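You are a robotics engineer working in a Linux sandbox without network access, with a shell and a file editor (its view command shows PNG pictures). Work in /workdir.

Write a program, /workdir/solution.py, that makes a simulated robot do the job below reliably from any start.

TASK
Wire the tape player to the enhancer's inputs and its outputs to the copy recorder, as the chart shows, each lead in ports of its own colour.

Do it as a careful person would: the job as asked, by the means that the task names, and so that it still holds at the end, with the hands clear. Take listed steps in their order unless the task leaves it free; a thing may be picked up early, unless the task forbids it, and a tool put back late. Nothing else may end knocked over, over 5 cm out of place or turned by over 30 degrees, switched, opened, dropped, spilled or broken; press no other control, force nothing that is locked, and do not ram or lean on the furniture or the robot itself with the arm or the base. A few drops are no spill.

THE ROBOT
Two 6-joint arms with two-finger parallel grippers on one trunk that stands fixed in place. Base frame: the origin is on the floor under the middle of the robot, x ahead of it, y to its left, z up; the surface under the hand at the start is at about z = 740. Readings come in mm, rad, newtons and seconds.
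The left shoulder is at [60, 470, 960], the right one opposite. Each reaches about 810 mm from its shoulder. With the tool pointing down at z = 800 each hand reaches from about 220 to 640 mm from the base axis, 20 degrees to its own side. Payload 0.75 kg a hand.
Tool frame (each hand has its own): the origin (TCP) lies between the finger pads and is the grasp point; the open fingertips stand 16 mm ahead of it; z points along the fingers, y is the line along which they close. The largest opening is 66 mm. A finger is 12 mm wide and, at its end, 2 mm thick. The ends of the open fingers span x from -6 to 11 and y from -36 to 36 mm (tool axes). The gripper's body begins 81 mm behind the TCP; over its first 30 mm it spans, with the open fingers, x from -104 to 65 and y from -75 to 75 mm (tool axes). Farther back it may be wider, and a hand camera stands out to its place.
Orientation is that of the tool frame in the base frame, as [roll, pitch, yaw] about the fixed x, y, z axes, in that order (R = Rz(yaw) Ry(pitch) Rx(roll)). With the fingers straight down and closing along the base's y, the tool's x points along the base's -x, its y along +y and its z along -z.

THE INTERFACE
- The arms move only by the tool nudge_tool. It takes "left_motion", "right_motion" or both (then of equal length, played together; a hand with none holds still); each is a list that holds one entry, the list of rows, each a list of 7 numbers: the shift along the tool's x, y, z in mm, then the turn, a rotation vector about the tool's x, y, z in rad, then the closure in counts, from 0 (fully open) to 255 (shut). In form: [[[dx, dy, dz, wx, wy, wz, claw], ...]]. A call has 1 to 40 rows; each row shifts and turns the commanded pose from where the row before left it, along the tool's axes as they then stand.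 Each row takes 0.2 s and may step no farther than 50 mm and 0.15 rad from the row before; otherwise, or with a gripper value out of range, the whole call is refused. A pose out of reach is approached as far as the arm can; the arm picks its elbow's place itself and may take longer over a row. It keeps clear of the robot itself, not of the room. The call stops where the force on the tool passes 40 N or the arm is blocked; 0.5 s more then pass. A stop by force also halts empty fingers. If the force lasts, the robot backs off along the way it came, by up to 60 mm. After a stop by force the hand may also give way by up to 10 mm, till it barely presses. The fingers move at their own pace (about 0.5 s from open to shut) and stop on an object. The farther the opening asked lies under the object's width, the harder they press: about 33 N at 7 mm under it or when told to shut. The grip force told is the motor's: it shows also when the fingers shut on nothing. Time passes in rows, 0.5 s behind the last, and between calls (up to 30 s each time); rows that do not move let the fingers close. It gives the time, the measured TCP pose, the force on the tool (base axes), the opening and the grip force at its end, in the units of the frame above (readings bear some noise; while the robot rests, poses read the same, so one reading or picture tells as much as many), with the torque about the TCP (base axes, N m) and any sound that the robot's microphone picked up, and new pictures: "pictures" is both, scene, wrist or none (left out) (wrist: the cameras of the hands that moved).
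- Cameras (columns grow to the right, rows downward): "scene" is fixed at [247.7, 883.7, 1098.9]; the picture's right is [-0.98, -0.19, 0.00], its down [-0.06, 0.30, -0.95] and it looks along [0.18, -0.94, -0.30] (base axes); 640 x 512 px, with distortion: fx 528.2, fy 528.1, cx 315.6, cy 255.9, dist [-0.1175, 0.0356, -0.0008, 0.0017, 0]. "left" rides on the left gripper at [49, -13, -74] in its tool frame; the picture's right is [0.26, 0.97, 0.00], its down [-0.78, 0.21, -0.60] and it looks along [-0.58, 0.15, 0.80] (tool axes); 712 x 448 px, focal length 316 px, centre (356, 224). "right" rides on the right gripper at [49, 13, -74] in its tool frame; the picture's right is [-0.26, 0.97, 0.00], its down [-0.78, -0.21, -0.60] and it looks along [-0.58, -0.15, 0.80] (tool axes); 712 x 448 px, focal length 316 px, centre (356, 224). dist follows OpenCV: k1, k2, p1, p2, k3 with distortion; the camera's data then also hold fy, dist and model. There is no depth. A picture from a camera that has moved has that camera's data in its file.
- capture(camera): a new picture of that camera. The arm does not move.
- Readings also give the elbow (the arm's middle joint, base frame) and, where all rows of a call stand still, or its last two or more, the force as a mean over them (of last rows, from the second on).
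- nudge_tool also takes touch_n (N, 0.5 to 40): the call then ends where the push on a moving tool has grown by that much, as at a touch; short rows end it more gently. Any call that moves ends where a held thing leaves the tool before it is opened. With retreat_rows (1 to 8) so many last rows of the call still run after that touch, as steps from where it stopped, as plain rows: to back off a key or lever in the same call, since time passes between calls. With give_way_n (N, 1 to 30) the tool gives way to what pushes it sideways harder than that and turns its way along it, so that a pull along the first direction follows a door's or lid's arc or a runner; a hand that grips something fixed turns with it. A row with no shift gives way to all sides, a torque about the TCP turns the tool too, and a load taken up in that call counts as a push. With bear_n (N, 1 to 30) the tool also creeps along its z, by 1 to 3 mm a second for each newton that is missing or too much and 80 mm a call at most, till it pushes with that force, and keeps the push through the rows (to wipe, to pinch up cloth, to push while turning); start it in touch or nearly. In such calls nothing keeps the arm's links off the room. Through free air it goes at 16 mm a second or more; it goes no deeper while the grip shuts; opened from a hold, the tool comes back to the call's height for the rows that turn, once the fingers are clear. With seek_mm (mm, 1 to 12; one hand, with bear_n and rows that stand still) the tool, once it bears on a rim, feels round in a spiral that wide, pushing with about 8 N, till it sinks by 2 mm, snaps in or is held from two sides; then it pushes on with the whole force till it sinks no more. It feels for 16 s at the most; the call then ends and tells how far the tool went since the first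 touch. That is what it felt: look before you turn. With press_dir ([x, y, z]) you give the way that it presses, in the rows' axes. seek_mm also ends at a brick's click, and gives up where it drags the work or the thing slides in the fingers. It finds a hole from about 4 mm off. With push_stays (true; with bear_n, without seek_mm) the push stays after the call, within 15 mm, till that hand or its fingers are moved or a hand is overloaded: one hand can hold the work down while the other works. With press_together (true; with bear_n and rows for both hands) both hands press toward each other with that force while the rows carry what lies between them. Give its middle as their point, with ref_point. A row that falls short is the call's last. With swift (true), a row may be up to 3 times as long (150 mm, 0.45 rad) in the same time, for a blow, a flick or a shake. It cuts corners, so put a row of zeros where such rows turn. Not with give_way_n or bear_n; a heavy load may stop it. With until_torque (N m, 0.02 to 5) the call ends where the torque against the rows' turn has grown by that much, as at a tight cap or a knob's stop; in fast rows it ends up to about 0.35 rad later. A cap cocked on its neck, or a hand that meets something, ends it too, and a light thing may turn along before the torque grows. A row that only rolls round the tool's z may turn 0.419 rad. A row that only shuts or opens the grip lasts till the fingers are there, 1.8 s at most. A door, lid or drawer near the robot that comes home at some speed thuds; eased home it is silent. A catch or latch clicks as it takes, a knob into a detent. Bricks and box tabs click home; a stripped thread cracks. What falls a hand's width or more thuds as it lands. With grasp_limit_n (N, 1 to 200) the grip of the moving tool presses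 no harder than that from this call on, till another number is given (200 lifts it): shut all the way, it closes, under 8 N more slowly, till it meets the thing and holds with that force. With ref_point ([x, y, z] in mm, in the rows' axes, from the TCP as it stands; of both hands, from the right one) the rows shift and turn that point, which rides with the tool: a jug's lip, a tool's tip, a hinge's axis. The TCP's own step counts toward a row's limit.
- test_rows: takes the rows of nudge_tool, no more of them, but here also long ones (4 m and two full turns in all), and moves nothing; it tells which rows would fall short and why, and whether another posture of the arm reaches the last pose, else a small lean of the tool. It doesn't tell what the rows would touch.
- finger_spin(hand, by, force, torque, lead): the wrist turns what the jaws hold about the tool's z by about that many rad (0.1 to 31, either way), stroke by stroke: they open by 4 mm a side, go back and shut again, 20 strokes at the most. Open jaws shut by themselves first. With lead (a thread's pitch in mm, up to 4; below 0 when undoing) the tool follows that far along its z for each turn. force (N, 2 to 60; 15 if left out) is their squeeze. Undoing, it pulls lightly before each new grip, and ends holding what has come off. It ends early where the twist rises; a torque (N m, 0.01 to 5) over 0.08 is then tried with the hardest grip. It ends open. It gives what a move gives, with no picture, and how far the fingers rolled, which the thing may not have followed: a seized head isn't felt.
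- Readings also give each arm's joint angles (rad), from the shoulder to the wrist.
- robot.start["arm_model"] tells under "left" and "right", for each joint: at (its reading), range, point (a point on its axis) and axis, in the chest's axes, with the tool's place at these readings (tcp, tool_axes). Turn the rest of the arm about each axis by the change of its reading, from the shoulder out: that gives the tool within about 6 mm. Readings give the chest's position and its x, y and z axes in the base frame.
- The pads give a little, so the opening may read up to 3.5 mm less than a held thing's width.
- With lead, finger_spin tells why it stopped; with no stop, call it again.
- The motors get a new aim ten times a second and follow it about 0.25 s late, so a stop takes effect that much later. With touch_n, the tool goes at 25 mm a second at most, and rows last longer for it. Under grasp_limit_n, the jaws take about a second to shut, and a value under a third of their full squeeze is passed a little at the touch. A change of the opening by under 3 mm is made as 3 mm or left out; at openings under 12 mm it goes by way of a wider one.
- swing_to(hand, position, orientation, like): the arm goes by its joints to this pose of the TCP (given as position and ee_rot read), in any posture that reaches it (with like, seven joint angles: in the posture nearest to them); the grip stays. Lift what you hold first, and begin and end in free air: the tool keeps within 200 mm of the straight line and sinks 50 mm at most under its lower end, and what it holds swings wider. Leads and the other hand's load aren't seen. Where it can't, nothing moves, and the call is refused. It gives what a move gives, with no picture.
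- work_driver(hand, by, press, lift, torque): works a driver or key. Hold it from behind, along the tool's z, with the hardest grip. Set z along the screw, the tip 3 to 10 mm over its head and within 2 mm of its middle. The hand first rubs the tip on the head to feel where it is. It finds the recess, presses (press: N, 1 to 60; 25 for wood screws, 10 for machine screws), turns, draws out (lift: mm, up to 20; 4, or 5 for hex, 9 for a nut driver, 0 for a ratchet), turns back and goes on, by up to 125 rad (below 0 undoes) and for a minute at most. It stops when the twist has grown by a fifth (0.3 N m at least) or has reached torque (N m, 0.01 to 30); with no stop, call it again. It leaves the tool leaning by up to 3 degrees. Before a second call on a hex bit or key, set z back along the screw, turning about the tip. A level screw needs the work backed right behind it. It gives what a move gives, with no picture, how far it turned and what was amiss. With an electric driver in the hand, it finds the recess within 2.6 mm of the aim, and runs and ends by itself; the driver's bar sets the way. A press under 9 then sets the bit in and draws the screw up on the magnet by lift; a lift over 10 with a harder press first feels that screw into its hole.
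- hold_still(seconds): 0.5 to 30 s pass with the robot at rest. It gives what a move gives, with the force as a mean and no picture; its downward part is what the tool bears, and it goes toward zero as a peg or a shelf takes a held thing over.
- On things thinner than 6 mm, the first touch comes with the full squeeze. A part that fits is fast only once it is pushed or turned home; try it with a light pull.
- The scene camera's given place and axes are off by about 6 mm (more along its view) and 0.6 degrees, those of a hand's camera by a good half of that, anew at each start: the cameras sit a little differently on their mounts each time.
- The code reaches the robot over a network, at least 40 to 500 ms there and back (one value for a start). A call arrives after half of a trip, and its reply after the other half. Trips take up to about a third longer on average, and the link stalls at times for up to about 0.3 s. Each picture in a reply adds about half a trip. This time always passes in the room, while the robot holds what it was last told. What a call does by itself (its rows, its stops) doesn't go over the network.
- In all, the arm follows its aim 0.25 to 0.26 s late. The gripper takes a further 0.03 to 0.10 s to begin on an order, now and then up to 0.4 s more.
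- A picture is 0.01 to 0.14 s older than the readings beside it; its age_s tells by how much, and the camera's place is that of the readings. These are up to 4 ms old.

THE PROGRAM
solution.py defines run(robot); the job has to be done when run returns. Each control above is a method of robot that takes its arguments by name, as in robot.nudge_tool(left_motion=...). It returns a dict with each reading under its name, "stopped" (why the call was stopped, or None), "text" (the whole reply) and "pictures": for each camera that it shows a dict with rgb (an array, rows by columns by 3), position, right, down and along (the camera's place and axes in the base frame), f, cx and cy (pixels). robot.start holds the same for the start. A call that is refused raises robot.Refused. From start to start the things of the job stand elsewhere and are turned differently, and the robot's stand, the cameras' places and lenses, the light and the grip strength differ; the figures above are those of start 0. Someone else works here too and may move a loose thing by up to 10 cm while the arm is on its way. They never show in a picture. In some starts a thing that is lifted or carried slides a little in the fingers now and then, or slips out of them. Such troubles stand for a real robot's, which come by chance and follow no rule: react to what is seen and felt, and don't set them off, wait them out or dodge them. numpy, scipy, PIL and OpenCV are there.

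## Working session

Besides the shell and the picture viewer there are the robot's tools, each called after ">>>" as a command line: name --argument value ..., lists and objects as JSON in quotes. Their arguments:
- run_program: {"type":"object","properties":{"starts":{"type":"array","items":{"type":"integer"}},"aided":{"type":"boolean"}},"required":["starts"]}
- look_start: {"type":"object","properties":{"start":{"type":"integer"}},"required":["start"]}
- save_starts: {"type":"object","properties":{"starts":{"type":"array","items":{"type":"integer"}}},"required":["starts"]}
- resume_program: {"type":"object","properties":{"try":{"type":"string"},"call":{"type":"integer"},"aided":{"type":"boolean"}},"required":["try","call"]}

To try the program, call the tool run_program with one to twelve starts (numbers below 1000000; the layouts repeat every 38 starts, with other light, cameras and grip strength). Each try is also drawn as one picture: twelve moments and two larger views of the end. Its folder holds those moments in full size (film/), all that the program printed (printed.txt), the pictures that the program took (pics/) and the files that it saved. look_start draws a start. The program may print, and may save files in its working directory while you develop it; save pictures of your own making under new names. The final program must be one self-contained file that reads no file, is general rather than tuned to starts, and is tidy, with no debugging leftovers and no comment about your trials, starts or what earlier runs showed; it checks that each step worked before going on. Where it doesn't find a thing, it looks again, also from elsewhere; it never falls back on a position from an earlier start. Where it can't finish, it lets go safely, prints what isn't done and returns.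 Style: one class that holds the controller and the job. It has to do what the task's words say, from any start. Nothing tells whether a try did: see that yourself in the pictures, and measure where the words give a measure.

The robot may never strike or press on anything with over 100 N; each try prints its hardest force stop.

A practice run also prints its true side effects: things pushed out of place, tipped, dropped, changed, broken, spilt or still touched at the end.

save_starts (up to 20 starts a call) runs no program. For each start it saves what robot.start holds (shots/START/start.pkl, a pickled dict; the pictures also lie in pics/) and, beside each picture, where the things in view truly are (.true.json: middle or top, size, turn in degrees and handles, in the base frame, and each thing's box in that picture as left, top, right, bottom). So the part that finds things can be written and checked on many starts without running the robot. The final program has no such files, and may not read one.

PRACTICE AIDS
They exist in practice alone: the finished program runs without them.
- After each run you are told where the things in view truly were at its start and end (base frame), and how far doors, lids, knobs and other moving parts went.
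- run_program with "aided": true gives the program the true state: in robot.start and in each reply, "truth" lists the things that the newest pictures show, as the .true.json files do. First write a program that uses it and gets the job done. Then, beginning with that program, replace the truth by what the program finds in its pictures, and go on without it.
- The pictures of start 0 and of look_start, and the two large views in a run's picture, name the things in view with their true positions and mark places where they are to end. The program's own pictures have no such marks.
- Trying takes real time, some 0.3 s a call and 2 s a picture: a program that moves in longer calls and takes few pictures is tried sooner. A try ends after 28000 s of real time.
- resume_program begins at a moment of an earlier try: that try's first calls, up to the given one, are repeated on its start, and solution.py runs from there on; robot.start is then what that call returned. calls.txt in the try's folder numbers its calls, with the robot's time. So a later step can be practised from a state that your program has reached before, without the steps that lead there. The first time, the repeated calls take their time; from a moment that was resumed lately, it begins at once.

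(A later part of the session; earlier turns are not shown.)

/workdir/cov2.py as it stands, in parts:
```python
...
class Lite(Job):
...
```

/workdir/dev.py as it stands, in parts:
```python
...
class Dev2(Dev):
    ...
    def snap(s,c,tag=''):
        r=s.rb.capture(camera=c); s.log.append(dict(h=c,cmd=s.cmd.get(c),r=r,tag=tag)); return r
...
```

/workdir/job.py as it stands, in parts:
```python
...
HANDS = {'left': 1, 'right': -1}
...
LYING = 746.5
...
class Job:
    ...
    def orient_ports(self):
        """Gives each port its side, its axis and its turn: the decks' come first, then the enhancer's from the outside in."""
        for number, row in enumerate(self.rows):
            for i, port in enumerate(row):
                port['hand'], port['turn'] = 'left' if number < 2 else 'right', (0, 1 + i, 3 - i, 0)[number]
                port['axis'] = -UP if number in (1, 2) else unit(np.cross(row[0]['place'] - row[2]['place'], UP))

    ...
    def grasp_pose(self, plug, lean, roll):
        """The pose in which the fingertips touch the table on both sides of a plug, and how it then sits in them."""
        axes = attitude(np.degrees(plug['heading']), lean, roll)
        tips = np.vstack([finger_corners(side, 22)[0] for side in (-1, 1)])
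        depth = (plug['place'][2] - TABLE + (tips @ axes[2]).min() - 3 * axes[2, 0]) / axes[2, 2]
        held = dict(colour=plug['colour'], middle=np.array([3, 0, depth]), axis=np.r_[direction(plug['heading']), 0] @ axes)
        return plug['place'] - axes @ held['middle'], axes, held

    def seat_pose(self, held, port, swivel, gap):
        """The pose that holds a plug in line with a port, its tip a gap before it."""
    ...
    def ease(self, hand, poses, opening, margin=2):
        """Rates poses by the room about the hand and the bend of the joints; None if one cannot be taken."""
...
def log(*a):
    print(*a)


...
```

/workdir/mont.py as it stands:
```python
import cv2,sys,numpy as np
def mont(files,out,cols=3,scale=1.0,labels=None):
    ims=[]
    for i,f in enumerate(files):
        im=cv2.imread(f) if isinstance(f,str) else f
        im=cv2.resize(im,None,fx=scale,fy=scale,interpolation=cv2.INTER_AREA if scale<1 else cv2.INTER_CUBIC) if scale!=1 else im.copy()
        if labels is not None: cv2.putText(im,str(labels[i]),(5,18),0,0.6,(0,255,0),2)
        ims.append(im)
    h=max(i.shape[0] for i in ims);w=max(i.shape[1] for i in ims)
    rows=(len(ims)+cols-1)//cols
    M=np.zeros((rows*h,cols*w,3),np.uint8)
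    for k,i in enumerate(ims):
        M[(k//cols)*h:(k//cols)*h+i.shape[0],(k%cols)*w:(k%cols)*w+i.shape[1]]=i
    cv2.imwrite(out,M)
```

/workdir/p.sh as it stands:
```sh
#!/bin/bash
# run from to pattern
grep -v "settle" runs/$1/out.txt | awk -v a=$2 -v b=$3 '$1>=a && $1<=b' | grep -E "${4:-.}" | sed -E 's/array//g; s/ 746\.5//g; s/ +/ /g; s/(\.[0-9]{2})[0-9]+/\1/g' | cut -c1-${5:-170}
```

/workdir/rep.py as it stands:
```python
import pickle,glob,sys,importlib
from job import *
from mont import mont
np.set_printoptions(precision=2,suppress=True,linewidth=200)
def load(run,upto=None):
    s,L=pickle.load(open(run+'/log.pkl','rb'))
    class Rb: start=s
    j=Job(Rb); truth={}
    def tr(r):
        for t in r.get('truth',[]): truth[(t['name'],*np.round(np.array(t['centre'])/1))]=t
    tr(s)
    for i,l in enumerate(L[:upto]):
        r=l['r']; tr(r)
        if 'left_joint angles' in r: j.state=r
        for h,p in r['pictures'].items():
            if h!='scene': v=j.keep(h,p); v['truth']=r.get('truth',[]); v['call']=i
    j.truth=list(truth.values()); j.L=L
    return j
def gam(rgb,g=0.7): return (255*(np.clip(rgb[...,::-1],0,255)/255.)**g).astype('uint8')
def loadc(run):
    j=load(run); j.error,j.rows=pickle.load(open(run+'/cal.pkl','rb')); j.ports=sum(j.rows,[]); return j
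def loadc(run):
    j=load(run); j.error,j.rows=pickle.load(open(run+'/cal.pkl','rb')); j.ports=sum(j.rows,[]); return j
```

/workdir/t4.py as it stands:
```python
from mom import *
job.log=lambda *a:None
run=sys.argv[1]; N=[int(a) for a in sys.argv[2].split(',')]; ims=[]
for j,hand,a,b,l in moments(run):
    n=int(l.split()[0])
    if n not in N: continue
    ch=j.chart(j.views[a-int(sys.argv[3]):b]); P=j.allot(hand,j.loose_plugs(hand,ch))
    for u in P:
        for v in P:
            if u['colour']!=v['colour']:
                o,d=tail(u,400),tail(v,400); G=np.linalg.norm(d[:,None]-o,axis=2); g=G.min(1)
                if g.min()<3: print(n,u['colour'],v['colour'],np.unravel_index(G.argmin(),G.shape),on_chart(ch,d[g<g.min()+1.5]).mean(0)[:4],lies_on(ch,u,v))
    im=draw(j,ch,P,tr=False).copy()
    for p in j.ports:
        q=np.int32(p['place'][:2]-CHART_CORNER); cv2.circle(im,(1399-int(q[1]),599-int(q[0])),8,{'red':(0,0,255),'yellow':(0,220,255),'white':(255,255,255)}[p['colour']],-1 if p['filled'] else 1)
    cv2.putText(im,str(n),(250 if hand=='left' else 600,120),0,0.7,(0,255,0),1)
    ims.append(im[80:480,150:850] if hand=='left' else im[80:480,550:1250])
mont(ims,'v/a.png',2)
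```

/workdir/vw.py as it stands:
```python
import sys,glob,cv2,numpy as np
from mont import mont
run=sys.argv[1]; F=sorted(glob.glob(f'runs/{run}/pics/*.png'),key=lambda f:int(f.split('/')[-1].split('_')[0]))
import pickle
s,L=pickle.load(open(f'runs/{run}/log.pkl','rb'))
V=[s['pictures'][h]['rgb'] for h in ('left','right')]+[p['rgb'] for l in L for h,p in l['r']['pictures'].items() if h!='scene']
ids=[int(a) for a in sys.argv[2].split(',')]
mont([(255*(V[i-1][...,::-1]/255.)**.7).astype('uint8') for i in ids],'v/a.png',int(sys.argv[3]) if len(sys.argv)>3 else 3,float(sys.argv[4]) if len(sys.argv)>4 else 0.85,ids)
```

```bash
cd /workdir && grep -E "^(589|59[0-9]|6[01][0-9]) " runs/027_start61/out.txt | cut -c1-200; cat > t5.py <<'E'
import pickle,sys,numpy as np
np.set_printoptions(precision=2,suppress=True,linewidth=200)
s,L=pickle.load(open(f'runs/{sys.argv[1]}/log.pkl','rb')); h=sys.argv[4]
for i in range(int(sys.argv[2]),int(sys.argv[3])):
    l=L[i]; r=l['r']
    if h+'_position' not in r: print(i+1,l['name']); continue
    print(i+1,l['name'],len(l['kw'].get(h+'_motion',[[]])[0]),np.round(r[h+'_position']),np.array(r[h+'_joint angles']),np.round(r[h+'_contact_force']),r[h+'_grip_width'],[x[:150] for x in r['text'].split('\n') if not x.startswith(('t:','left','right','chest','stops','taken'))])
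print(np.array(s['arm_model'][h]['range']).T)
E
python3 t5.py 027_start61 596 612 left
```

```text
589 plugs 169 w(225,-218,93;77,-220;0.00) y(327,-270,270;61,17;0.00) r(319,315,325;70,354;0.00) w(247,-558,273;81,-232;0.00) r(365,-11,112;81,-1;0.00)
589 plan left red enh [319.6 315.8 746.5] -23.2 behind 0 37 -7 direct
591  near 170 [(array([ 1.1, -2.5,  0. ]), -1, 1.29, 0.0)]
593    settle [-0.6 -1.5 -8.3]
594    settle [0.7 0.3 0.4]
596   down [-0.2 -0.1  0.2] [-13.9, 8.0, 26.8] [-0.6 -0.4  0.2] [-8.6, 4.0, 13.6]
597   shut [ 1.3 -0.4  0.2] [-3.4, 1.6, 2.5] width 11.8
600   inspect 171 [ 3.1  0.8 15.2] [ 1.7 39.4] 0.77 11.8
600  seating (5.2431306072290615, 30)
602   inspect 172 [ 2.9  0.8 15.5] [ 1.6 39.2] 0.78 11.8
602   hole None
602  seating (5.272411950161841, 30)
605   inspect 173 [ 2.9  0.8 15.4] [ 1.5 39.2] 0.79 11.8
605   hole None
606    settle [  97.  -380.8 -132.4]
607     ! ['heard: pop, thud']
607    settle [ 147.4 -781.3 -623.1]
608    settle [ 132.5 -689.7 -741.3]
609    settle [ 131.8 -688.  -741.8]
610    settle [ 120.9 -681.5 -741.8]
611    settle [-136.5 -371.7 -489.9]
612    settle [ -83.1 -238.2 -454.8]
613    settle [ -61.8 -239.2 -465.8]
614    settle [ -37.2 -249.2 -469.5]
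618   push [array([ -32. ,  245. , -474.9]), -473.0, -461.8, -465.4] [ -24.7  236.8 -465.4] 7 [2.6, -4.9, -0.9] []
597 nudge_tool 2 [317. 327. 760.] [ 0.36  0.37  0.    2.72  2.75  0.61 -2.96] [-3.  2.  2.] 11.8 []
598 nudge_tool 6 [312. 327. 827.] [ 0.35 -0.01  0.    2.75  2.28  0.33 -2.44] [ 4. -1. -3.] 11.8 []
599 nudge_tool 9 [267. 359. 939.] [ 0.25 -0.84  0.    3.05  2.06  0.33 -2.24] [ 3. -3.  1.] 11.8 []
600 capture
601 nudge_tool 32 [254. 359. 953.] [ 0.23 -1.03  0.    3.1   1.91  0.34 -2.09] [ 4. -0.  1.] 11.8 []
602 capture
603 nudge_tool 40 [253. 359. 952.] [ 0.23 -1.03  0.    3.1   1.91  0.34 -2.09] [ 3. -1. -0.] 11.8 []
604 nudge_tool 18 [349. 328. 920.] [ 0.1  -0.17  0.    2.77  2.16  0.74 -3.05] [-5.  1.  1.] 11.8 []
605 capture
606 nudge_tool 5 [362. 294. 934.] [ 0.28 -0.18  0.    2.69  2.29  0.62 -3.04] [-3.  3.  0.] 11.8 []
607 nudge_tool 36 [ 318.  628. 1427.] [ 0.17 -0.31  0.    1.27 -1.49  1.53 -1.9 ] [-3.  2. -6.] 11.8 ['heard: pop, thud']
608 nudge_tool 20 [ 327.  539. 1546.] [ 0.55  0.12  0.    0.27 -1.68  1.52 -2.28] [-1.  1. -3.] 11.8 []
609 nudge_tool 20 [ 327.  537. 1547.] [ 0.56  0.13  0.    0.25 -1.68  1.52 -2.28] [-1.  2. -2.] 11.8 []
610 nudge_tool 20 [ 338.  530. 1546.] [ 0.56  0.14  0.    0.24 -1.66  1.5  -2.27] [-1.  2. -0.] 11.8 []
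611 nudge_tool 18 [ 580.  256. 1275.] [ 0.71  0.3   0.    1.22 -1.72  1.1  -0.32] [-4.  4. -3.] 11.8 []
612 nudge_tool 12 [ 534.  108. 1240.] [ 0.96  0.91  0.    0.46 -2.    1.49 -1.09] [-8. 10. -3.] 11.8 []
[[-3.05 -1.82  0.    0.03 -3.05 -1.83 -3.05]
 [ 3.05  1.22  0.    3.11  3.05  2.2   3.05]]
```

```bash
cd /workdir && ./p.sh 027_start61 205 600 "plugs|plan|spot|blocks|draw" 250 | grep -v "^3[3-4]\|^35[0-4]\|^3[7-9]" | sed -E 's/ [wry]\([0-9]+,-[2-5][0-9][0-9],[^)]*\)//g' | cut -c1-150; python3 t4.py 027_start61 225,273,312,355,428,466 4
```

```text
225 plugs 70 y(238,-82,265;78,241;0.00) r(210,-46,249;67,251;0.00) w(344,-123,292;81,181;0.00) y(318,-105,95;65,-110;0.01) r(291,-179,92;80,-179;0.00)
225 blocks [('yellow', ([238. , -82.6,]), 'white', ([ 344.2, -123.9, ]))]
225 plan left yellow enh [238. -82.6] 5.6 behind 0 10 -7 shift
235 spot 15.72 [270. -95.8] -90 -100 1
249 plugs 76 y(318,-106,95;65,-112;0.02) w(345,-123,290;81,184;0.00) r(292,-179,92;80,-177;0.00) r(199,-41,228;64,243;0.00) y(271,-96,273;78,226;0.00)
249 blocks [('red', ([199.7, -41.4,]), 'white', ([ 345.1, -123.9, ])), ('yellow', ([271.8, -96.6,]), 'white', ([ 345.1, -123.9, ]))]
249 plan left red enh [199.7 -41.4] 5.1 behind 0 40 -7 shift
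259 spot 15.26 [255. 159.2] -120 -162 1
273 plugs 82 y(317,-106,95;65,-111;0.00) y(231,-7,277;78,306;0.00) r(243,123,168;33,245;0.01) r(291,-179,92;79,-180;0.00) w(344,-123,290;81,183;0.00)
273 plan left white enh [ 344.2 -123.4 ] 11.2 behind 0 32 0 direct
312 plugs 90 y(318,-106,95;65,-112;0.00) y(233,-5,277;78,309;0.00) r(244,124,167;31,247;0.02) r(291,-180,92;80,-178;0.00)
312 blocks [('red', ([244.9, 124.8,]), 'yellow', ([233.1, -5.9,]))]
312 plan left red enh [244.9 124.8] 3.1 behind 0 10 0 shift
322 spot 15.34 [255. 249.2] -150 -190 1
355 plugs 106 y(318,-105,97;81,-112;0.00) r(291,-179,94;81,-178;0.00) r(242,228,68;74,345;0.08)
355 draw right yellow [ 333. -145. 742.] 130 0 0 80
400 plugs 122 r(272,-121,110;81,-128;0.05) r(243,229,68;73,344;0.08) y(286,-17,101;81,-25;0.00)
402 plugs 123 r(272,-121,110;81,-128;0.05) r(243,229,68;73,344;0.08) y(286,-17,101;81,-25;0.00)
402 draw left yellow [312. -88. 742.] 60 -15 0 100
428 plugs 130 r(238,-28,104;77,-34;0.03) y(270,77,92;81,64;0.00) r(243,230,70;26,385;0.10)
428 plan left yellow enh [270.9 77. ] -13.0 behind 0 37 0 direct
466 plugs 138 r(243,229,70;27,387;0.10) r(365,-11,112;75,-2;0.00)
466 plan left red enh [243.1 229.2] -10.2 behind 0 0 7 shift
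477 spot 14.91 [255. 294.2] -90 -163 1
491 plugs 144 r(265,263,315;9,450;0.08) r(365,-10,112;81,-1;0.00)
491 plan left red enh [266. 263.9] -10.8 behind 38 -15 0 shift
502 spot 14.93 [270. 309.2] -90 -166 1
516 plugs 151 r(289,318,-5;69,359;0.00) r(364,-10,111;81,-1;0.00)
516 plan left red enh [290. 318.1] -11.0 behind 0 -10 0 shift
526 spot 14.94 [285. 309.2] -90 -168 1
540 plugs 157 r(286,302,338;68,352;0.00) r(365,-10,112;81,-2;0.00)
540 plan left red enh [286.6 302.6] -15.7 behind 0 -10 0 shift
551 spot 13.99 [345. 309.2] 0 50 4
565 plugs 163 r(270,305,-2;68,338;0.00) r(365,-10,112;81,0;0.00)
565 plan left red enh [270.6 305.1] -20.8 behind 0 -10 0 shift
575 spot 14.96 [330. 309.2] -90 -173 1
589 plugs 169 r(319,315,325;70,354;0.00) r(365,-11,112;81,-1;0.00)
589 plan left red enh [319.6 315.8] -23.2 behind 0 37 -7 direct
225 red yellow (np.int64(274), np.int64(244)) [0.49 0.41 0.   0.  ] True
225 yellow red (np.int64(244), np.int64(274)) [0.54 0.4  0.   0.  ] False
225 yellow white (np.int64(205), np.int64(124)) [0.   0.49 0.   0.  ] True
225 white yellow (np.int64(124), np.int64(205)) [0.   0.69 0.   0.  ] False
273 red yellow (np.int64(278), np.int64(85)) [0.63 0.13 0.   0.  ] True
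273 red white (np.int64(350), np.int64(154)) [0.78 0.   0.   0.  ] False
273 yellow red (np.int64(85), np.int64(278)) [0.76 0.04 0.   0.  ] True
273 white red (np.int64(154), np.int64(350)) [1. 0. 0. 0.] False
312 red yellow (np.int64(300), np.int64(102)) [0.63 0.12 0.   0.  ] True
312 yellow red (np.int64(102), np.int64(300)) [0.7  0.11 0.   0.  ] True
```

View /workdir/v/a.png

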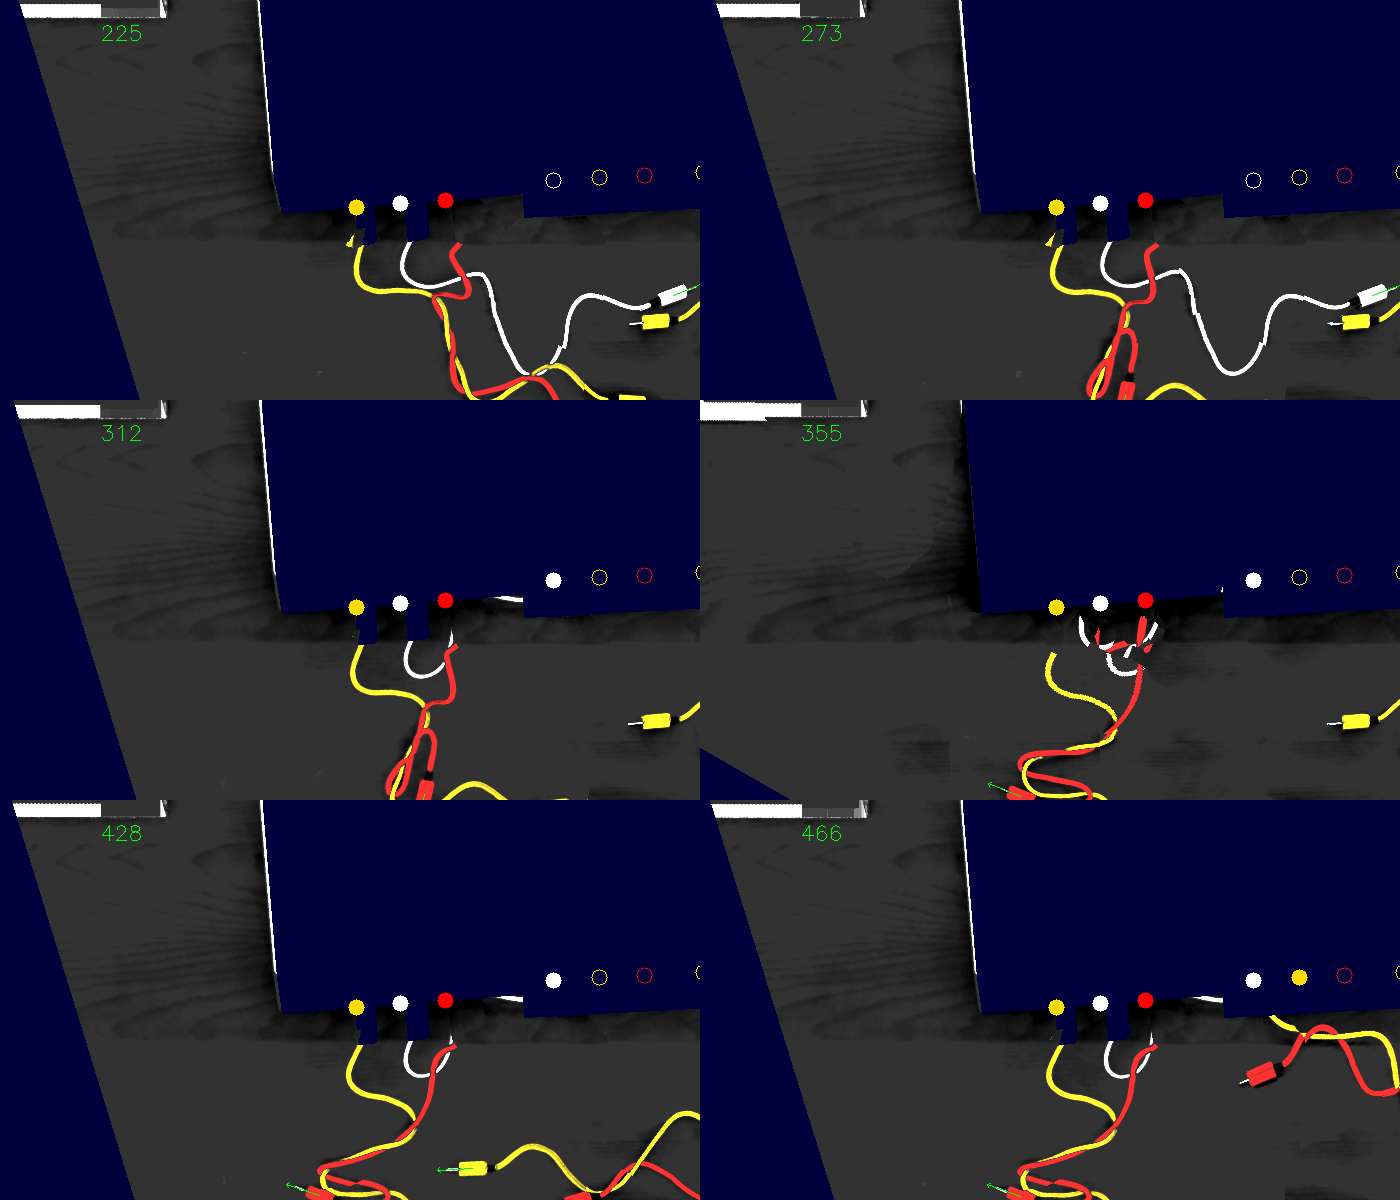

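```bash
cd /workdir && ./p.sh 027_start65 0 830 "plan|spot|draw|!|push" 250 | sed -E 's/push .*\] ([0-9]+) \[.*\] (\[.*\])$/push \1 \2/' | cut -c1-100 | paste -sd' ' | sed -E 's/ ([0-9]+ (plan|draw))/\n\1/g' | cut -c1-200;  echo; ./p.sh 027_start67 0 830 "plan|spot|draw|!|push" 250 | sed -E 's/push .*\] ([0-9]+) \[.*\] (\[.*\])$/push \1 \2/' | cut -c1-100 | paste -sd' ' | sed -E 's/ ([0-9]+ (plan|draw))/\n\1/g' | cut -c1-200
cat > q.sh <<'E'
#!/bin/bash
./p.sh $1 ${2:-0} ${3:-9999} "plan|spot|draw|!|push|seating None" 250 | sed -E 's/[0-9]+ push .*\] ([0-9]+) \[.*\] (\[.*\])$/push \1 \2/; s/behind 0 //; s/\[.heard: snap.\]/SNAP/; s/\[\]//; s/[0-9]+ spot/spot/; s/\.[0-9]+//g' | cut -c1-100 | paste -sd' ' | sed -E 's/ ([0-9]+ (plan|draw|no plan))/\n\1/g; s/ plan / /g; s/ +/ /g' | cut -c1-170
E
chmod +x q.sh; sed -i 's/im\[80:480,150:850\] if hand==.left. else im\[80:480,550:1250\]/im[y0:y0+360,150:850] if hand=="left" else im[y0:y0+360,550:1250]/; s/^    im=draw/    y0=int(599-(j.rows[1][1]["place"][0]-120)-20); im=draw/; s/else 600,120)/else 600,y0+30)/; s/if g.min()<3: print/if 0: print/' t4.py
```

```text
70 plan left white enh [409.4 103.8] 39.0 behind 0 10 0 shift 79 spot 15.78 [360. 106.4] -90 -91 1
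93 plan left white deck [357.2 446.3] 15.8 behind 0 28 0 direct 113 push 7 [] 127 push 16 ['heard: snap']
140 plan left yellow deck [272.9 387.4] 14.6 behind 0 40 7 direct 159 push 7 [] 173 push 16 ['heard: snap']
186 plan left red deck [227.8 441.3] 5.1 behind 0 10 14 shift 196 spot 16.30 [270. 466.4] 90 88 1
210 plan left red deck [274. 461.5] 11.5 behind 0 40 0 direct 234 push 13 ['heard: snap']
247 plan left yellow enh [207.6 107.8] 3.8 behind 0 20 -21 shift 257 spot 16.89 [255. 316.4] -120 -143 1
271 plan left white enh [365.9 90.1] 4.0 behind 0 10 0 shift 281 spot 15.81 [345. 61.4] -90 -95 1
315 plan left white enh [353.3 50.7] 5.1 behind 0 37 0 direct 338 push 16 ['heard: snap']
371 draw left yellow [224. 343. 742.] 160 15 0 56
403 draw left yellow [234. 338. 742.] 320 -15 0 56
435 draw left yellow [284. 286. 742.] 20 -15 0 54
469 draw left yellow [296. 289. 742.] 190 15 0 58
503 draw left yellow [314. 293. 742.] 190 15 0 58
537 draw left yellow [240. 330. 742.] 120 15 10 52
571 plan left red enh [217. 141.2] 5.0 behind 0 0 -14 shift 581 spot 16.46 [255. 106.4] -90 -111 1
615 plan left red enh [249.6 93.6] 1.5 behind 0 -10 -7 shift 625 spot 16.03 [285. 46.4] -90 -103 1
639 plan left red enh [278.7 39.3] 5.5 behind 0 42 0 direct 662 push 13 ['heard: snap']
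688 plan right yellow deck [ 398.4 -397.6 ] 33.7 behind 0 10 14 shift 697 spot 16.36 [ 330. -427.3 ] -90 -104 4
711 plan right red deck [ 251.3 -417.3 ] 15.1 behind 0 40 -7 direct 734 push 16 ['heard: snap']
747 plan right yellow deck [ 330. -423.1 ] 11.6 behind 0 40 0 direct 770 push 16 ['heard: snap']
783 plan right white deck [ 196.5 -410.7 ] 1.5 behind 128 15 0 shift 795 spot 16.27 [ 255. -427.3 ] -120 -103 1
809 plan right white deck [ 235.3 -410.8 ] 10.0 behind 0 40 -7 direct

64 plan left white enh [512.3 50.2] 34.7 behind 0 0 14 shift 74 spot 0 [473.2 58.8] -90 -92 606
88 plan left red deck [306.2 327.6] 16.7 behind 0 40 0 direct 112 push 16 ['heard: snap']
125 plan left yellow deck [367.8 269.4] 16.3 behind 0 40 0 direct 149 push 16 ['heard: snap']
162 plan left white deck [576.7 388.7] 8.4 behind 0 -10 0 shift 172 spot 16.48 [443.2 358.8] 90 124 5
186 plan left white deck [444.7 363.5] 11.8 behind 0 34 0 direct 208 push 13 ['heard: snap']
221 plan left white enh [477.4 36.6] 4.2 behind 0 20 0 shift 231 spot 11.68 [323.2 -46.2] 0 -62 1498
245 plan left white enh [318.8 -33.8] -0.6 behind 0 10 0 shift 257 spot 11.71 [338.2 -61.2] 0 -60 1562
271 plan right white enh [333. -55.8] -4.2 behind 0 37 7 direct
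285 plan left white enh [332.6 -55.3] -22.2 behind 38 0 0 shift 296 spot 11.68 [308.2 -46.2] 0 -63 1418
310 plan left white enh [285.2 -49.5] -22.2 behind 0 10 0 shift 320 spot 11.68 [323.2 -46.2] 0 -62 1588
334 plan left red enh [247.4 -13.5] 9.0 behind 0 10 0 shift 344 spot 14.61 [308.2 -91.2] -90 -108 768
358 plan left red enh [300.6 -92.8] 4.2 behind 0 20 0 shift 368 spot 14.51 [ 338.2 -106.2 ] -90 -105 195
382 plan right white enh [325.8 -39.4] -24.3 behind 0 37 0 direct 403 push 10 [] 407 spot 11.74 [428.2 -76.2] 0 -51 143
422 plan right white enh [428.2 -84.4] -37.4 behind 0 37 0 direct 434 spot 11.72 [ 458.2 -121.2 ] -30 -62 147
449 plan left yellow enh [395.6 -30.1] 7.9 behind 0 20 0 shift 459 spot 14.40 [308.2 58.8] -90 -112 1
473 plan left yellow enh [304.7 51.2] 4.2 behind 0 10 0 shift 484 spot 14.40 [308.2 43.8] -90 -111 1
517 plan right white enh [457.2 -81.6] -50.0 behind 0 37 0 direct 529 spot 11.72 [ 458.2 -121.2 ] -30 -62 136
563 plan left yellow enh [299.8 43.5] 4.9 behind 0 42 0 direct 589 push 25 [] 594 push 16 ['heard: snap']
626 draw left red [272. 82. 742.] 10 0 0 68
663 plan left red enh [279.1 129.5] -12.6 behind 0 10 0 shift 673 spot 15.27 [308.2 163.8] 0 88 587
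698 plan left red enh [309.5 156.5] -17.7 behind 0 0 0 shift 710 spot 15.27 [308.2 163.8] 0 88 1181
724 plan left red enh [303.3 165.1] -22.6 behind 0 0 0 shift 734 spot 15.27 [308.2 163.8] 0 88 1048
748 plan left red enh [306.2 162.3] -27.4 behind 0 0 0 shift 758 spot 15.27 [308.2 163.8] 0 88 849
772 plan left red enh [313. 162.3] -32.1 behind 0 0 0 shift 783 spot 15.27 [308.2 163.8] 0 88 910
797 plan left red enh [302.2 163.6] -37.0 behind 0 0 0 shift 807 spot 15.27 [308.2 163.8] 0 88 938
821 plan left red enh [311.1 161.4] -41.7 behind 0 0 0 shift
```

```bash
cd /workdir && python3 t4.py 027_start65 70,247,271,371,435,537 4; ./p.sh 027_start65 240 380 "plugs|blocks" 200 | sed -E 's/ [wry]\([0-9]+,-[0-9]+,[^)]*\)//g' | head -12
```

```text
247 plugs 73 r(248,99,288;74,248;0.00) w(364,90,310;81,216;0.00) y(207,107,250;80,266;0.00) r(250,-415,265;81,-264;0.
247 blocks [('yellow', ([207.6, 107.8,]), 'white', ([364.7, 90.9,]))]
271 plugs 79 r(217,140,273;75,278;0.00) w(365,90,312;81,222;0.00) y(194,332,209;77,272;0.00) r(252,-416,265;81,-263;0
295 plugs 85 r(216,140,273;74,279;0.00) w(353,50,283;80,196;0.00) r(320,-80,79;81,-237;0
297 plugs 86 r(216,140,273;74,279;0.00) w(353,50,283;81,196;0.00) r(320,-80,79;81,-237;0
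299 plugs 87 r(216,140,273;74,279;0.00) w(353,50,283;81,196;0.00) r(320,-80,79;81,-237;0
301 plugs 88 r(216,140,273;70,279;0.00) w(353,50,283;80,195;0.00) r(320,-80,79;81,-237;0
303 plugs 89 r(216,140,273;70,279;0.00) w(353,50,283;79,195;0.00) r(320,-80,79;81,-237;0
305 plugs 90 r(216,140,273;70,279;0.00) w(353,50,283;79,195;0.00) r(320,-80,76;80,-238;0
307 plugs 91 r(216,140,273;70,279;0.00) w(353,50,281;80,196;0.00) r(320,-80,75;81,-235;0
309 plugs 92 r(216,140,273;70,279;0.00) w(353,50,281;80,196;0.00) r(320,-80,75;81,-235;0
311 plugs 93 w(353,50,281;79,195;0.00) r(217,140,273;70,280;0.00) r(320,-80,75;81,-235;0
```

View /workdir/v/a.png

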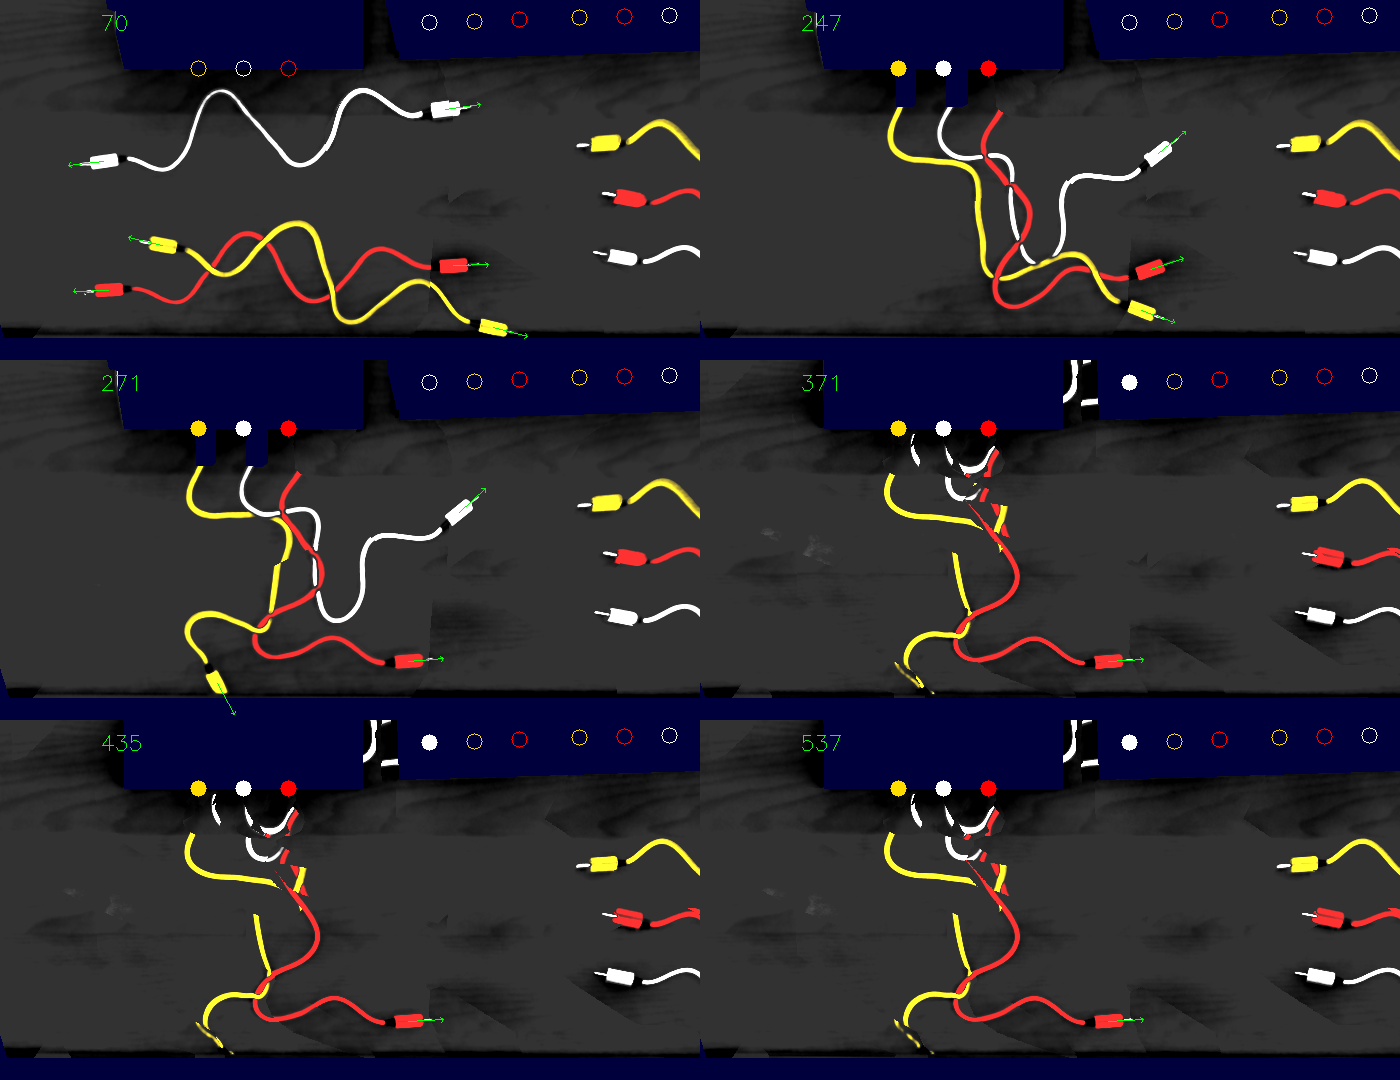

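```bash
cd /workdir && cat > t6.py <<'E'
import re,glob,pickle,numpy as np
rows=[]
for d in sorted(glob.glob('runs/026*')+glob.glob('runs/027*')):
    err,R=pickle.load(open(d+'/cal.pkl','rb')); P=sum(R,[]); filled=set(); pend=None
    L=open(d+'/out.txt').read().split('\n'); side=1
    for l in L:
        w=l.split()
        if len(w)<2: continue
        if w[1]=='plugs':
            pl=[(m[0],*map(int,m[1:])) for m in re.findall(r'([ryw])\((-?\d+),(-?\d+),(-?\d+);(\d+),(-?\d+)',l)]
            if pend:
                c=[p for p in pl if p[0]==pend['c'][0] and p[5]>-20]
                if c:
                    p=min(c,key=lambda p:np.hypot(p[1]-pend['x'],p[2]-pend['y'])); rows.append(dict(pend,rx=p[1],ry=p[2],rh=p[3]))
                pend=None
            last=pl
        if w[1]=='plan':
            col,kind=w[3],w[4]; beh=int(w[w.index('behind')+1]); xy=[float(a) for a in re.findall(r'-?\d+\.\d*',l.split('[')[1])[:2]]
            me=min(last,key=lambda p:np.hypot(p[1]-xy[0],p[2]-xy[1]))
            lf=[p for p in last if p[5]>20]; side=1 if np.mean([p[2]*np.sign(p[5]) for p in last if abs(p[5])>60 and abs(p[2])>150] or [side])>0 else -1
        if 'snap' in l and w[1]=='push': filled.add((side,col,kind))
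        if w[1]=='spot':
            v=[float(a) for a in re.findall(r'-?\d+\.?\d*',l.split('[')[1])]
            a=next(p for p in R[0 if side>0 else 3] if p['colour']==col)['place']
            pend=dict(run=d[5:],n=w[0],c=col,kind=kind,beh=beh,x=v[0],y=v[1],h=v[3],side=side,seated=(side,col,'deck') in filled,a=a,ox=me[1],oy=me[2],oh=me[3])
pickle.dump(rows,open('springs.pkl','wb'))
wr=lambda a:(a+180)%360-180
S=[r for r in rows if r['beh']==0]
print(len(S),sum(r['seated'] for r in S))
for r in S:
    s=r['side']; r['span']=np.hypot(r['x']-r['a'][0],r['y']-r['a'][1]); r['move']=np.hypot(r['rx']-r['x'],r['ry']-r['y'])
    r['dir']=np.degrees(np.arctan2(r['y']-r['a'][1],r['x']-r['a'][0]+60))*s; r['turn']=wr(r['rh']-r['h'])*s; r['bend']=wr(r['dir']-r['h']*s)
for r in sorted([r for r in S if r['seated']],key=lambda r:r['span']): print(r['run'][1:3]+r['run'][-2:],r['c'][0],'span %d h %d bend %d turn %d move %d,%d'%(r['span'],r['h']*r['side'],r['bend'],r['turn'],r['rx']-r['x'],(r['ry']-r['y'])*r['side']),end=' | ')
print()
U=[r for r in S if not r['seated']]
print('unseated move',np.percentile([r['move'] for r in U],[50,75,90,100]),'turn',np.percentile([abs(r['turn']) for r in U],[50,75,90,100]))
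E
python3 t6.py | sed 's/span //g; s/ h / /g; s/ bend / b/g; s/ turn / t/g; s/ move / m/g'
```

```text
195 131
2761 r 192 -120 b-83 t-72 m-12,-36 | 2765 y 198 -120 b-45 t-31 m-61,15 | 2760 r 204 -90 b-8 t-65 m1,-3 | 2767 r 205 0 b176 t-65 m-9,-1 | 2652 r 211 -30 b-72 t-66 m1,5 | 2760 r 212 -90 b-3 t36 m34,23 | 2761 r 217 -90 b-7 t32 m6,-5 | 2767 r 220 0 b176 t-65 m0,-3 | 2767 r 220 0 b176 t-60 m1,-4 | 2767 r 220 0 b176 t-63 m-1,-3 | 2767 r 220 0 b176 t-61 m1,-2 | 2767 r 220 0 b176 t-64 m-1,-3 | 2767 r 220 0 b176 t-63 m-1,-3 | 2761 r 225 0 b99 t-2 m-75,-4 | 2760 r 226 -90 b-3 t-42 m14,8 | 2760 r 226 -90 b-3 t47 m38,27 | 2760 r 226 -90 b-3 t43 m38,25 | 2760 r 226 -90 b-3 t42 m40,31 | 2760 r 226 -90 b-3 t179 m-34,-28 | 2678 r 230 -90 b-15 t33 m-7,2 | 2761 r 232 -90 b-166 t55 m-11,5 | 2761 r 234 -150 b-79 t-140 m-12,-20 | 2767 r 235 0 b176 t-84 m0,-7 | 2767 r 235 0 b176 t-86 m-5,1 | 2767 r 235 0 b176 t-78 m-2,-1 | 2767 r 235 0 b176 t-74 m3,-1 | 2767 r 235 0 b176 t-79 m-6,0 | 2767 r 235 0 b176 t-71 m2,-2 | 2767 r 235 0 b176 t92 m56,-250 | 2767 r 235 0 b176 t-73 m-5,-1 | 2767 r 235 0 b176 t-68 m3,-2 | 2767 r 235 0 b176 t-67 m4,-3 | 2767 r 235 0 b176 t-72 m-2,0 | 2767 r 235 0 b176 t-71 m-3,2 | 2767 r 235 0 b176 t-71 m-4,0 | 2767 r 235 0 b176 t-66 m3,-2 | 2652 r 243 -90 b-33 t-15 m-3,4 | 2678 r 244 -90 b-14 t31 m-5,-5 | 2765 r 248 -90 b-23 t20 m-4,-8 | 2765 r 249 -90 b-41 t5 m-6,-13 | 2752 r 250 -90 b-65 t-3 m-3,-3 | 2752 r 251 -90 b-17 t-9 m0,3 | 2764 y 253 -90 b-61 t-2 m0,-3 | 2761 r 256 -90 b-155 t68 m1,-7 | 2758 y 259 -90 b-5 t11 m2,-8 | 2677 r 259 0 b-133 t24 m9,2 | 2760 r 260 -90 b-21 t8 m-4,-5 | 2765 r 260 -90 b-21 t-2 m0,-2 | 2688 y 264 -90 b-9 t-21 m-2,-1 | 2761 r 264 -90 b-146 t45 m10,-31 | 2763 r 265 -120 b-19 t-25 m15,17 | 2768 y 266 -90 b-54 t-4 m-6,-2 | 2765 w 266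 -90 b-10 t13 m8,-11 | 2765 r 271 -90 b-26 t-1 m-7,-7 | 2758 y 272 -90 b-51 t-22 m-41,-54 | 2766 y 273 -90 b-51 t-44 m-13,-13 | 2652 r 273 -60 b-50 t-32 m41,43 | 2652 r 273 -60 b-50 t-24 m49,39 | 2652 r 273 -60 b-50 t-21 m53,33 | 2652 r 273 -60 b-50 t-26 m45,28 | 2652 r 273 -60 b-50 t-21 m53,25 | 2677 r 273 -60 b-51 t91 m21,13 | 2764 y 276 -90 b-38 t2 m-2,-4 | 2688 r 276 -30 b-98 t-35 m0,-4 | 2765 r 278 -90 b-28 t2 m-1,-2 | 2652 r 278 -60 b-46 t-23 m34,41 | 2652 r 278 -60 b-46 t-27 m21,35 | 2652 r 278 -60 b-46 t-27 m25,31 | 2652 r 278 -60 b-46 t-24 m39,33 | 2652 r 278 -60 b-46 t-16 m50,27 | 2652 r 279 -60 b-39 t-12 m28,19 | 2652 r 279 -60 b-39 t-12 m27,20 | 2649 w 287 -90 b-5 t-3 m1,0 | 2652 r 288 -60 b-35 t0 m27,36 | 2652 r 288 -60 b-35 t-2 m25,34 | 2652 r 288 -60 b-35 t-4 m24,32 | 2652 r 288 -60 b-35 t-3 m26,35 | 2652 r 288 -60 b-35 t169 m-56,-25 | 2655 r 290 -120 b-2 t19 m-6,-10 | 2763 r 294 -90 b-9 t3 m1,-6 | 2677 y 296 -30 b-77 t-56 m-7,-6 | 2677 y 296 -30 b-70 t-45 m-1,-3 | 2656 w 297 -90 b-18 t0 m1,-2 | 2767 w 298 0 b-101 t10 m0,-7 | 2767 y 298 -90 b-43 t-42 m-4,-7 | 2760 r 303 90 b174 t-42 m44,-29 | 2760 r 303 90 b174 t-42 m43,-30 | 2760 r 303 90 b174 t-29 m41,-34 | 2760 r 303 90 b174 t-32 m45,-32 | 2760 r 303 90 b174 t-26 m43,-31 | 2762 r 304 -90 b-14 t4 m-3,-3 | 2678 w 304 -120 b-1 t-64 m30,5 | 2649 y 306 -30 b-67 t-41 m1,5 | 2649 y 306 -30 b-67 t-41 m-1,3 | 2649 y 306 -30 b-67 t-38 m0,8 | 2649 y 306 -30 b-67 t-38 m0,4 | 2767 y 308 -90 b-41 t-29 m-2,5 | 2688 r 308 -30 b-101 t-55 m0,-2 | 2688 r 308 -30 b-101 t-56 m0,-3 | 2762 w 310 -90 b-22 t0 m-1,-2 | 2752 w 310 -90 b-28 t-55 m5,10 | 2649 y 311 -30 b-70 t-45 m0,4 | 2649 y 311 -30 b-70 t-46 m-1,3 | 2649 y 311 -30 b-70 t-41 m0,3 | 2761 w 313 -90 b-23 t2 m3,-1 | 2649 y 317 -30 b-73 t-52 m-2,5 | 2649 y 317 -30 b-73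 t-49 m0,7 | 2649 y 317 -30 b-73 t-46 m-3,4 | 2688 r 319 -60 b-60 t-24 m1,0 | 2677 y 322 -30 b-75 t-33 m-3,-2 | 2649 y 324 -30 b-76 t-57 m-4,5 | 2678 w 325 -120 b-2 t-90 m27,29 | 2767 w 329 0 b-123 t-85 m-5,13 | 2767 w 329 0 b-123 t-55 m-1,5 | 2767 w 331 0 b-119 t-76 m-6,6 | 2767 w 331 -30 b-64 t28 m0,9 | 2767 w 331 -30 b-64 t30 m-1,4 | 2649 y 331 -30 b-72 t-54 m-5,8 | 2649 y 331 -30 b-72 t-55 m-3,8 | 2649 y 331 -30 b-72 t-52 m0,8 | 2649 y 331 -30 b-72 t-53 m-2,7 | 2767 r 331 -90 b-29 t-5 m0,3 | 2761 y 332 -90 b-19 t3 m1,0 | 2760 r 334 -90 b-25 t-11 m-5,13 | 2649 y 337 -30 b-75 t-55 m-1,21 | 2649 y 337 -30 b-75 t-57 m0,8 | 2649 y 337 -30 b-75 t-55 m0,8 | 2657 r 338 -90 b-35 t-17 m-8,4 | 2767 r 340 -90 b-35 t-17 m-8,0 | 2765 y 397 90 b176 t42 m48,-33 | 2765 y 412 90 b176 t37 m36,-22 | 
unseated m[ 3.96799653  6.37642958  9.32425309 57.48356287] t[ 3.    6.25 11.7  47.  ]
```

```bash
cd /workdir && cat > t7.py <<'E'
from cov2 import *
import job
for run in sys.argv[1:]:
    j=Lite('runs/'+run); j.orient_ports()
    for p in j.ports: p['filled']=not p['axis'][2] and p['hand']=='left'
    print(run,[np.round(p['place'][:2]).tolist() for p in (j.ports[1],j.ports[3],j.ports[5],j.ports[8],j.ports[10])])
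    for k in (3,4,5):
        port=j.ports[k]
        for hand in HANDS:
            out=[]
            for lean in (22,27,32,37,42,47,52):
                held=j.grasp_pose(dict(colour='red',place=np.array([0,0,LYING]),heading=0),lean,0)[2]; ok=[]
                for sw in range(-90,91,5):
                    poses=[j.seat_pose(held,port,sw,g) for g in (-13,30)]
                    r=j.ease(hand,poses,20)
                    if r: ok.append((sw,r[0]))
                out.append(f"{lean}:{ok[0][0]}..{ok[-1][0]}({max(o[1] for o in ok):.1f})" if ok else f"{lean}:-")
            print(' ',port['colour'],hand,' '.join(out))
        port['filled']=True
E
python3 t7.py 027_start67 027_start60 027_start66; ./p.sh 027_start67 271 285 "" 200;  ./p.sh 027_start67 382 440 "" 200 | grep -v "plugs\|check"
```

```text
027_start67 [[543.0, 199.0], [614.0, 32.0], [609.0, -58.0], [603.0, -208.0], [535.0, -380.0]]
  white left 22:- 27:5..5(7.8) 32:5..5(7.7) 37:5..5(7.8) 42:5..5(7.8) 47:- 52:-
  white right 22:- 27:- 32:- 37:-50..-35(6.4) 42:- 47:- 52:-
  yellow left 22:- 27:- 32:- 37:20..30(6.6) 42:25..35(7.3) 47:35..35(7.2) 52:-
  yellow right 22:- 27:-55..-10(7.7) 32:-60..-10(7.7) 37:-60..-10(7.9) 42:-65..-10(8.2) 47:-65..-15(8.1) 52:-55..-25(8.2)
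  red left 22:- 27:- 32:- 37:- 42:- 47:- 52:-
  red right 22:- 27:-55..5(8.2) 32:-60..5(8.2) 37:-60..5(8.3) 42:-65..5(8.4) 47:-80..5(8.5) 52:-75..0(8.7)
027_start60 [[530.0, 214.0], [593.0, 37.0], [593.0, -53.0], [595.0, -203.0], [549.0, -382.0]]
  white left 22:- 27:-5..10(8.1) 32:-5..15(8.2) 37:-5..15(8.3) 42:-5..15(8.4) 47:0..20(8.5) 52:0..20(8.7)
  white right 22:- 27:-60..-20(7.1) 32:-60..-20(7.2) 37:-65..-25(7.1) 42:-60..-25(7.4) 47:-50..-50(7.4) 52:-
  yellow left 22:- 27:10..15(7.9) 32:10..15(8.0) 37:10..25(8.2) 42:15..35(8.1) 47:15..35(8.1) 52:25..35(8.1)
  yellow right 22:- 27:-60..-5(8.2) 32:-60..-5(8.2) 37:-65..-5(8.3) 42:-65..-5(8.3) 47:-75..-10(8.4) 52:-70..-15(8.5)
  red left 22:- 27:- 32:30..30(6.3) 37:35..35(6.2) 42:- 47:- 52:-
  red right 22:- 27:-60..5(8.2) 32:-60..10(8.2) 37:-65..10(8.3) 42:-65..10(8.4) 47:-85..10(8.5) 52:-80..5(8.7)
027_start66 [[545.0, 215.0], [588.0, 35.0], [585.0, -55.0], [581.0, -206.0], [534.0, -375.0]]
  white left 22:- 27:-5..20(8.2) 32:-5..20(8.2) 37:-5..20(8.3) 42:-5..20(8.4) 47:-5..20(8.5) 52:0..25(8.7)
  white right 22:- 27:-60..-20(7.1) 32:-60..-20(7.2) 37:-60..-20(7.5) 42:-60..-25(7.5) 47:-55..-35(7.6) 52:-
  yellow left 22:- 27:10..25(7.9) 32:10..25(7.9) 37:10..25(8.1) 42:10..35(8.1) 47:15..35(8.1) 52:20..35(8.2)
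  yellow right 22:- 27:-60..-5(8.1) 32:-60..-5(8.1) 37:-60..-5(8.2) 42:-65..-5(8.3) 47:-75..-5(8.5) 52:-70..-10(8.6)
  red left 22:- 27:30..30(5.9) 32:30..30(6.3) 37:30..35(6.8) 42:40..40(6.3) 47:- 52:-
  red right 22:- 27:-60..10(8.1) 32:-60..10(8.2) 37:-60..10(8.3) 42:-65..10(8.4) 47:-85..10(8.5) 52:-85..10(8.6)
271 plugs 80 w(332,-55,284;81,207;0.00) w(493,-24,65;79,-133;0.00) r(366,-89,91;81,-159;0.00) r(271,-27,241;73,199;0.00) y(393,-57,279;79,201;0.00) w(364,-352,252;79,-163;0.02) y(418,-149,104;50,-213;
271 plan right white enh [333. -55.8] -4.2 behind 0 37 7 direct
274 near 81 [(([0.2, 1. , 0. ]), 0, 1.3, 0.0)]
277 check 82 1 [(0, 1), (0, 1), (0, 1)]
285 plugs 86 w(332,-55,284;81,207;0.00) w(492,-23,65;79,-133;0.00) r(271,-28,243;72,199;0.00) r(365,-90,93;81,-158;0.00) y(392,-57,279;79,200;0.00) w(363,-350,250;80,-168;0.02) y(417,-148,104;51,-211;
285 plan left white enh [332.6 -55.3] -22.2 behind 38 0 0 shift
382 plan right white enh [325.8 -39.4] -24.3 behind 0 37 0 direct
385 near 112 [(([0.5, 0.2, 0. ]), 1, 1.3, 0.0)]
390 down [ 0.1 0.3 -1.5] [-2.9, -7.8, 5.6] [ 0.1 0.3 -1.5] [-3.4, -9.8, 4.3]
391 shut [ 1. 0.8 -1.4] [-1.5, -3.9, 5.0] width 11.7
394 inspect 113 [-0.2 -0.7 16.2] [-1.4 34.4] 0.77 11.7
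394 seating (4.82, -30)
396 inspect 114 [ 0.4 -0.5 14.6] [-1.1 32.9] 0.96 11.9
396 hole [ 0.2 -0.4 0. ]
403 push [([-0.1, 0.3, 2.4]), 2.5, 3.2, 3.2, 3.6] [-2. 1.2 3.6] 10 [-2.3, -0.7, 12.0] []
405 seating (5.78, -30)
407 inspect 115 [-0.1 -0.5 13.9] [-0.2 25.7] 0.94 11.7
407 hole [0.6 0.6 0. ]
407 seating None
407 spot 11.74 [428.2 -76.2] 0 -51 143
422 plan right white enh [428.2 -84.4] -37.4 behind 0 37 0 direct
425 near 121 [(([-2.9, 3.5, 0. ]), 3, 1.29, 0.0)]
430 down [ 1. 1.5 -0.3] [-6.3, -5.0, 7.6] [ 0.8 1.2 -1.3] [-3.2, -3.8, 5.4]
431 shut [ 1.1 1.3 -1. ] [-2.3, -2.1, 3.1] width 11.9
434 inspect 122 [ 4.5 -0.2 11.1] [-1.6 38.2] 0.57 11.7
434 seating None
434 spot 11.72 [ 458.2 -121.2 ] -30 -62 147
```

```bash
cd /workdir && ./p.sh 027_start65 371 545 "draw|near|down|shut" 200; ./p.sh 027_start65 830 1400 "draw|near cable|shut.*width [0-5]\.|plan left" 200 | head -30; python3 t5.py 027_start65 371 378 left | head -8;  python3 vw.py 027_start65 77,78,94,95,96,97 3 0.6
```

```text
371 draw left yellow [224. 343. 742.] 160 15 0 56
373 near cable 114 -11 0.42
403 draw left yellow [234. 338. 742.] 320 -15 0 56
405 near cable 130 -11 0.32
435 draw left yellow [284. 286. 742.] 20 -15 0 54
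437 near cable 146 -7 0.71
439 near cable 147 4 0.95
469 draw left yellow [296. 289. 742.] 190 15 0 58
471 near cable 163 0 0.99
473 near cable 164 0 0.0
503 draw left yellow [314. 293. 742.] 190 15 0 58
505 near cable 180 6 0.94
507 near cable 181 0 0.0
537 draw left yellow [240. 330. 742.] 120 15 10 52
539 near cable 197 0 0.70
541 near cable 198 0 0.0
847 near cable 287 1 0.95
849 near cable 288 2 0.79
855 shut [-1.3 -1.4 -0. ] [-1.0, 1.2, 4.7] width 2.2
1085 plan left yellow enh [416.7 98.8] 38.0 behind 0 -20 0 shift
1108 plan left yellow enh [408.9 125.3] 33.6 behind 0 -10 0 shift
1120 plan left yellow enh [408.8 125.5] 23.8 behind 0 0 0 shift
1144 plan left yellow enh [400.9 122. ] 24.3 behind 0 0 0 shift
1167 plan left yellow enh [396.6 129. ] 19.5 behind 0 0 0 shift
1179 plan left yellow enh [396.9 129.2] 9.7 behind 0 0 0 shift
1211 draw left yellow [406. 139. 742.] 30 0 0 84
1213 near cable 404 6 0.61
1215 near cable 405 0 0.0
1245 draw left yellow [373. 186. 742.] 0 0 0 78
1247 near cable 421 -1 0.99
1249 near cable 422 3 0.91
1255 shut [-0.8 2.9 -0.6] [-0.7, 1.3, 6.6] width 1.4
1270 plan left yellow enh [359.9 131.4] -36.1 behind 0 32 0 direct
1282 plan left yellow enh [359.5 130.9] -48.1 behind 0 32 0 direct
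372 nudge_tool 21 [223. 335. 904.] [ 0.69 -0.32  0.    2.45  0.    1.03  2.46] [ 3. -3.  0.] 65.9 []
373 capture
374 nudge_tool 17 [443. 105. 936.] [ 0.86  0.42  0.    1.47 -0.32  0.94  0.78] [-4.  5. -0.] 65.9 []
375 capture
376 nudge_tool 7 [257.  66. 935.] [ 1.15  0.28  0.    1.63 -0.08  1.1   0.42] [ 1. -7. -1.] 65.9 []
377 capture
378 nudge_tool 11 [255. 102. 958.] [ 1.09  0.26  0.    1.58 -0.01  1.35 -0.8 ] [-0.  1. -3.] 65.9 []
[[-3.05 -1.82  0.    0.03 -3.05 -1.83 -3.05]
```

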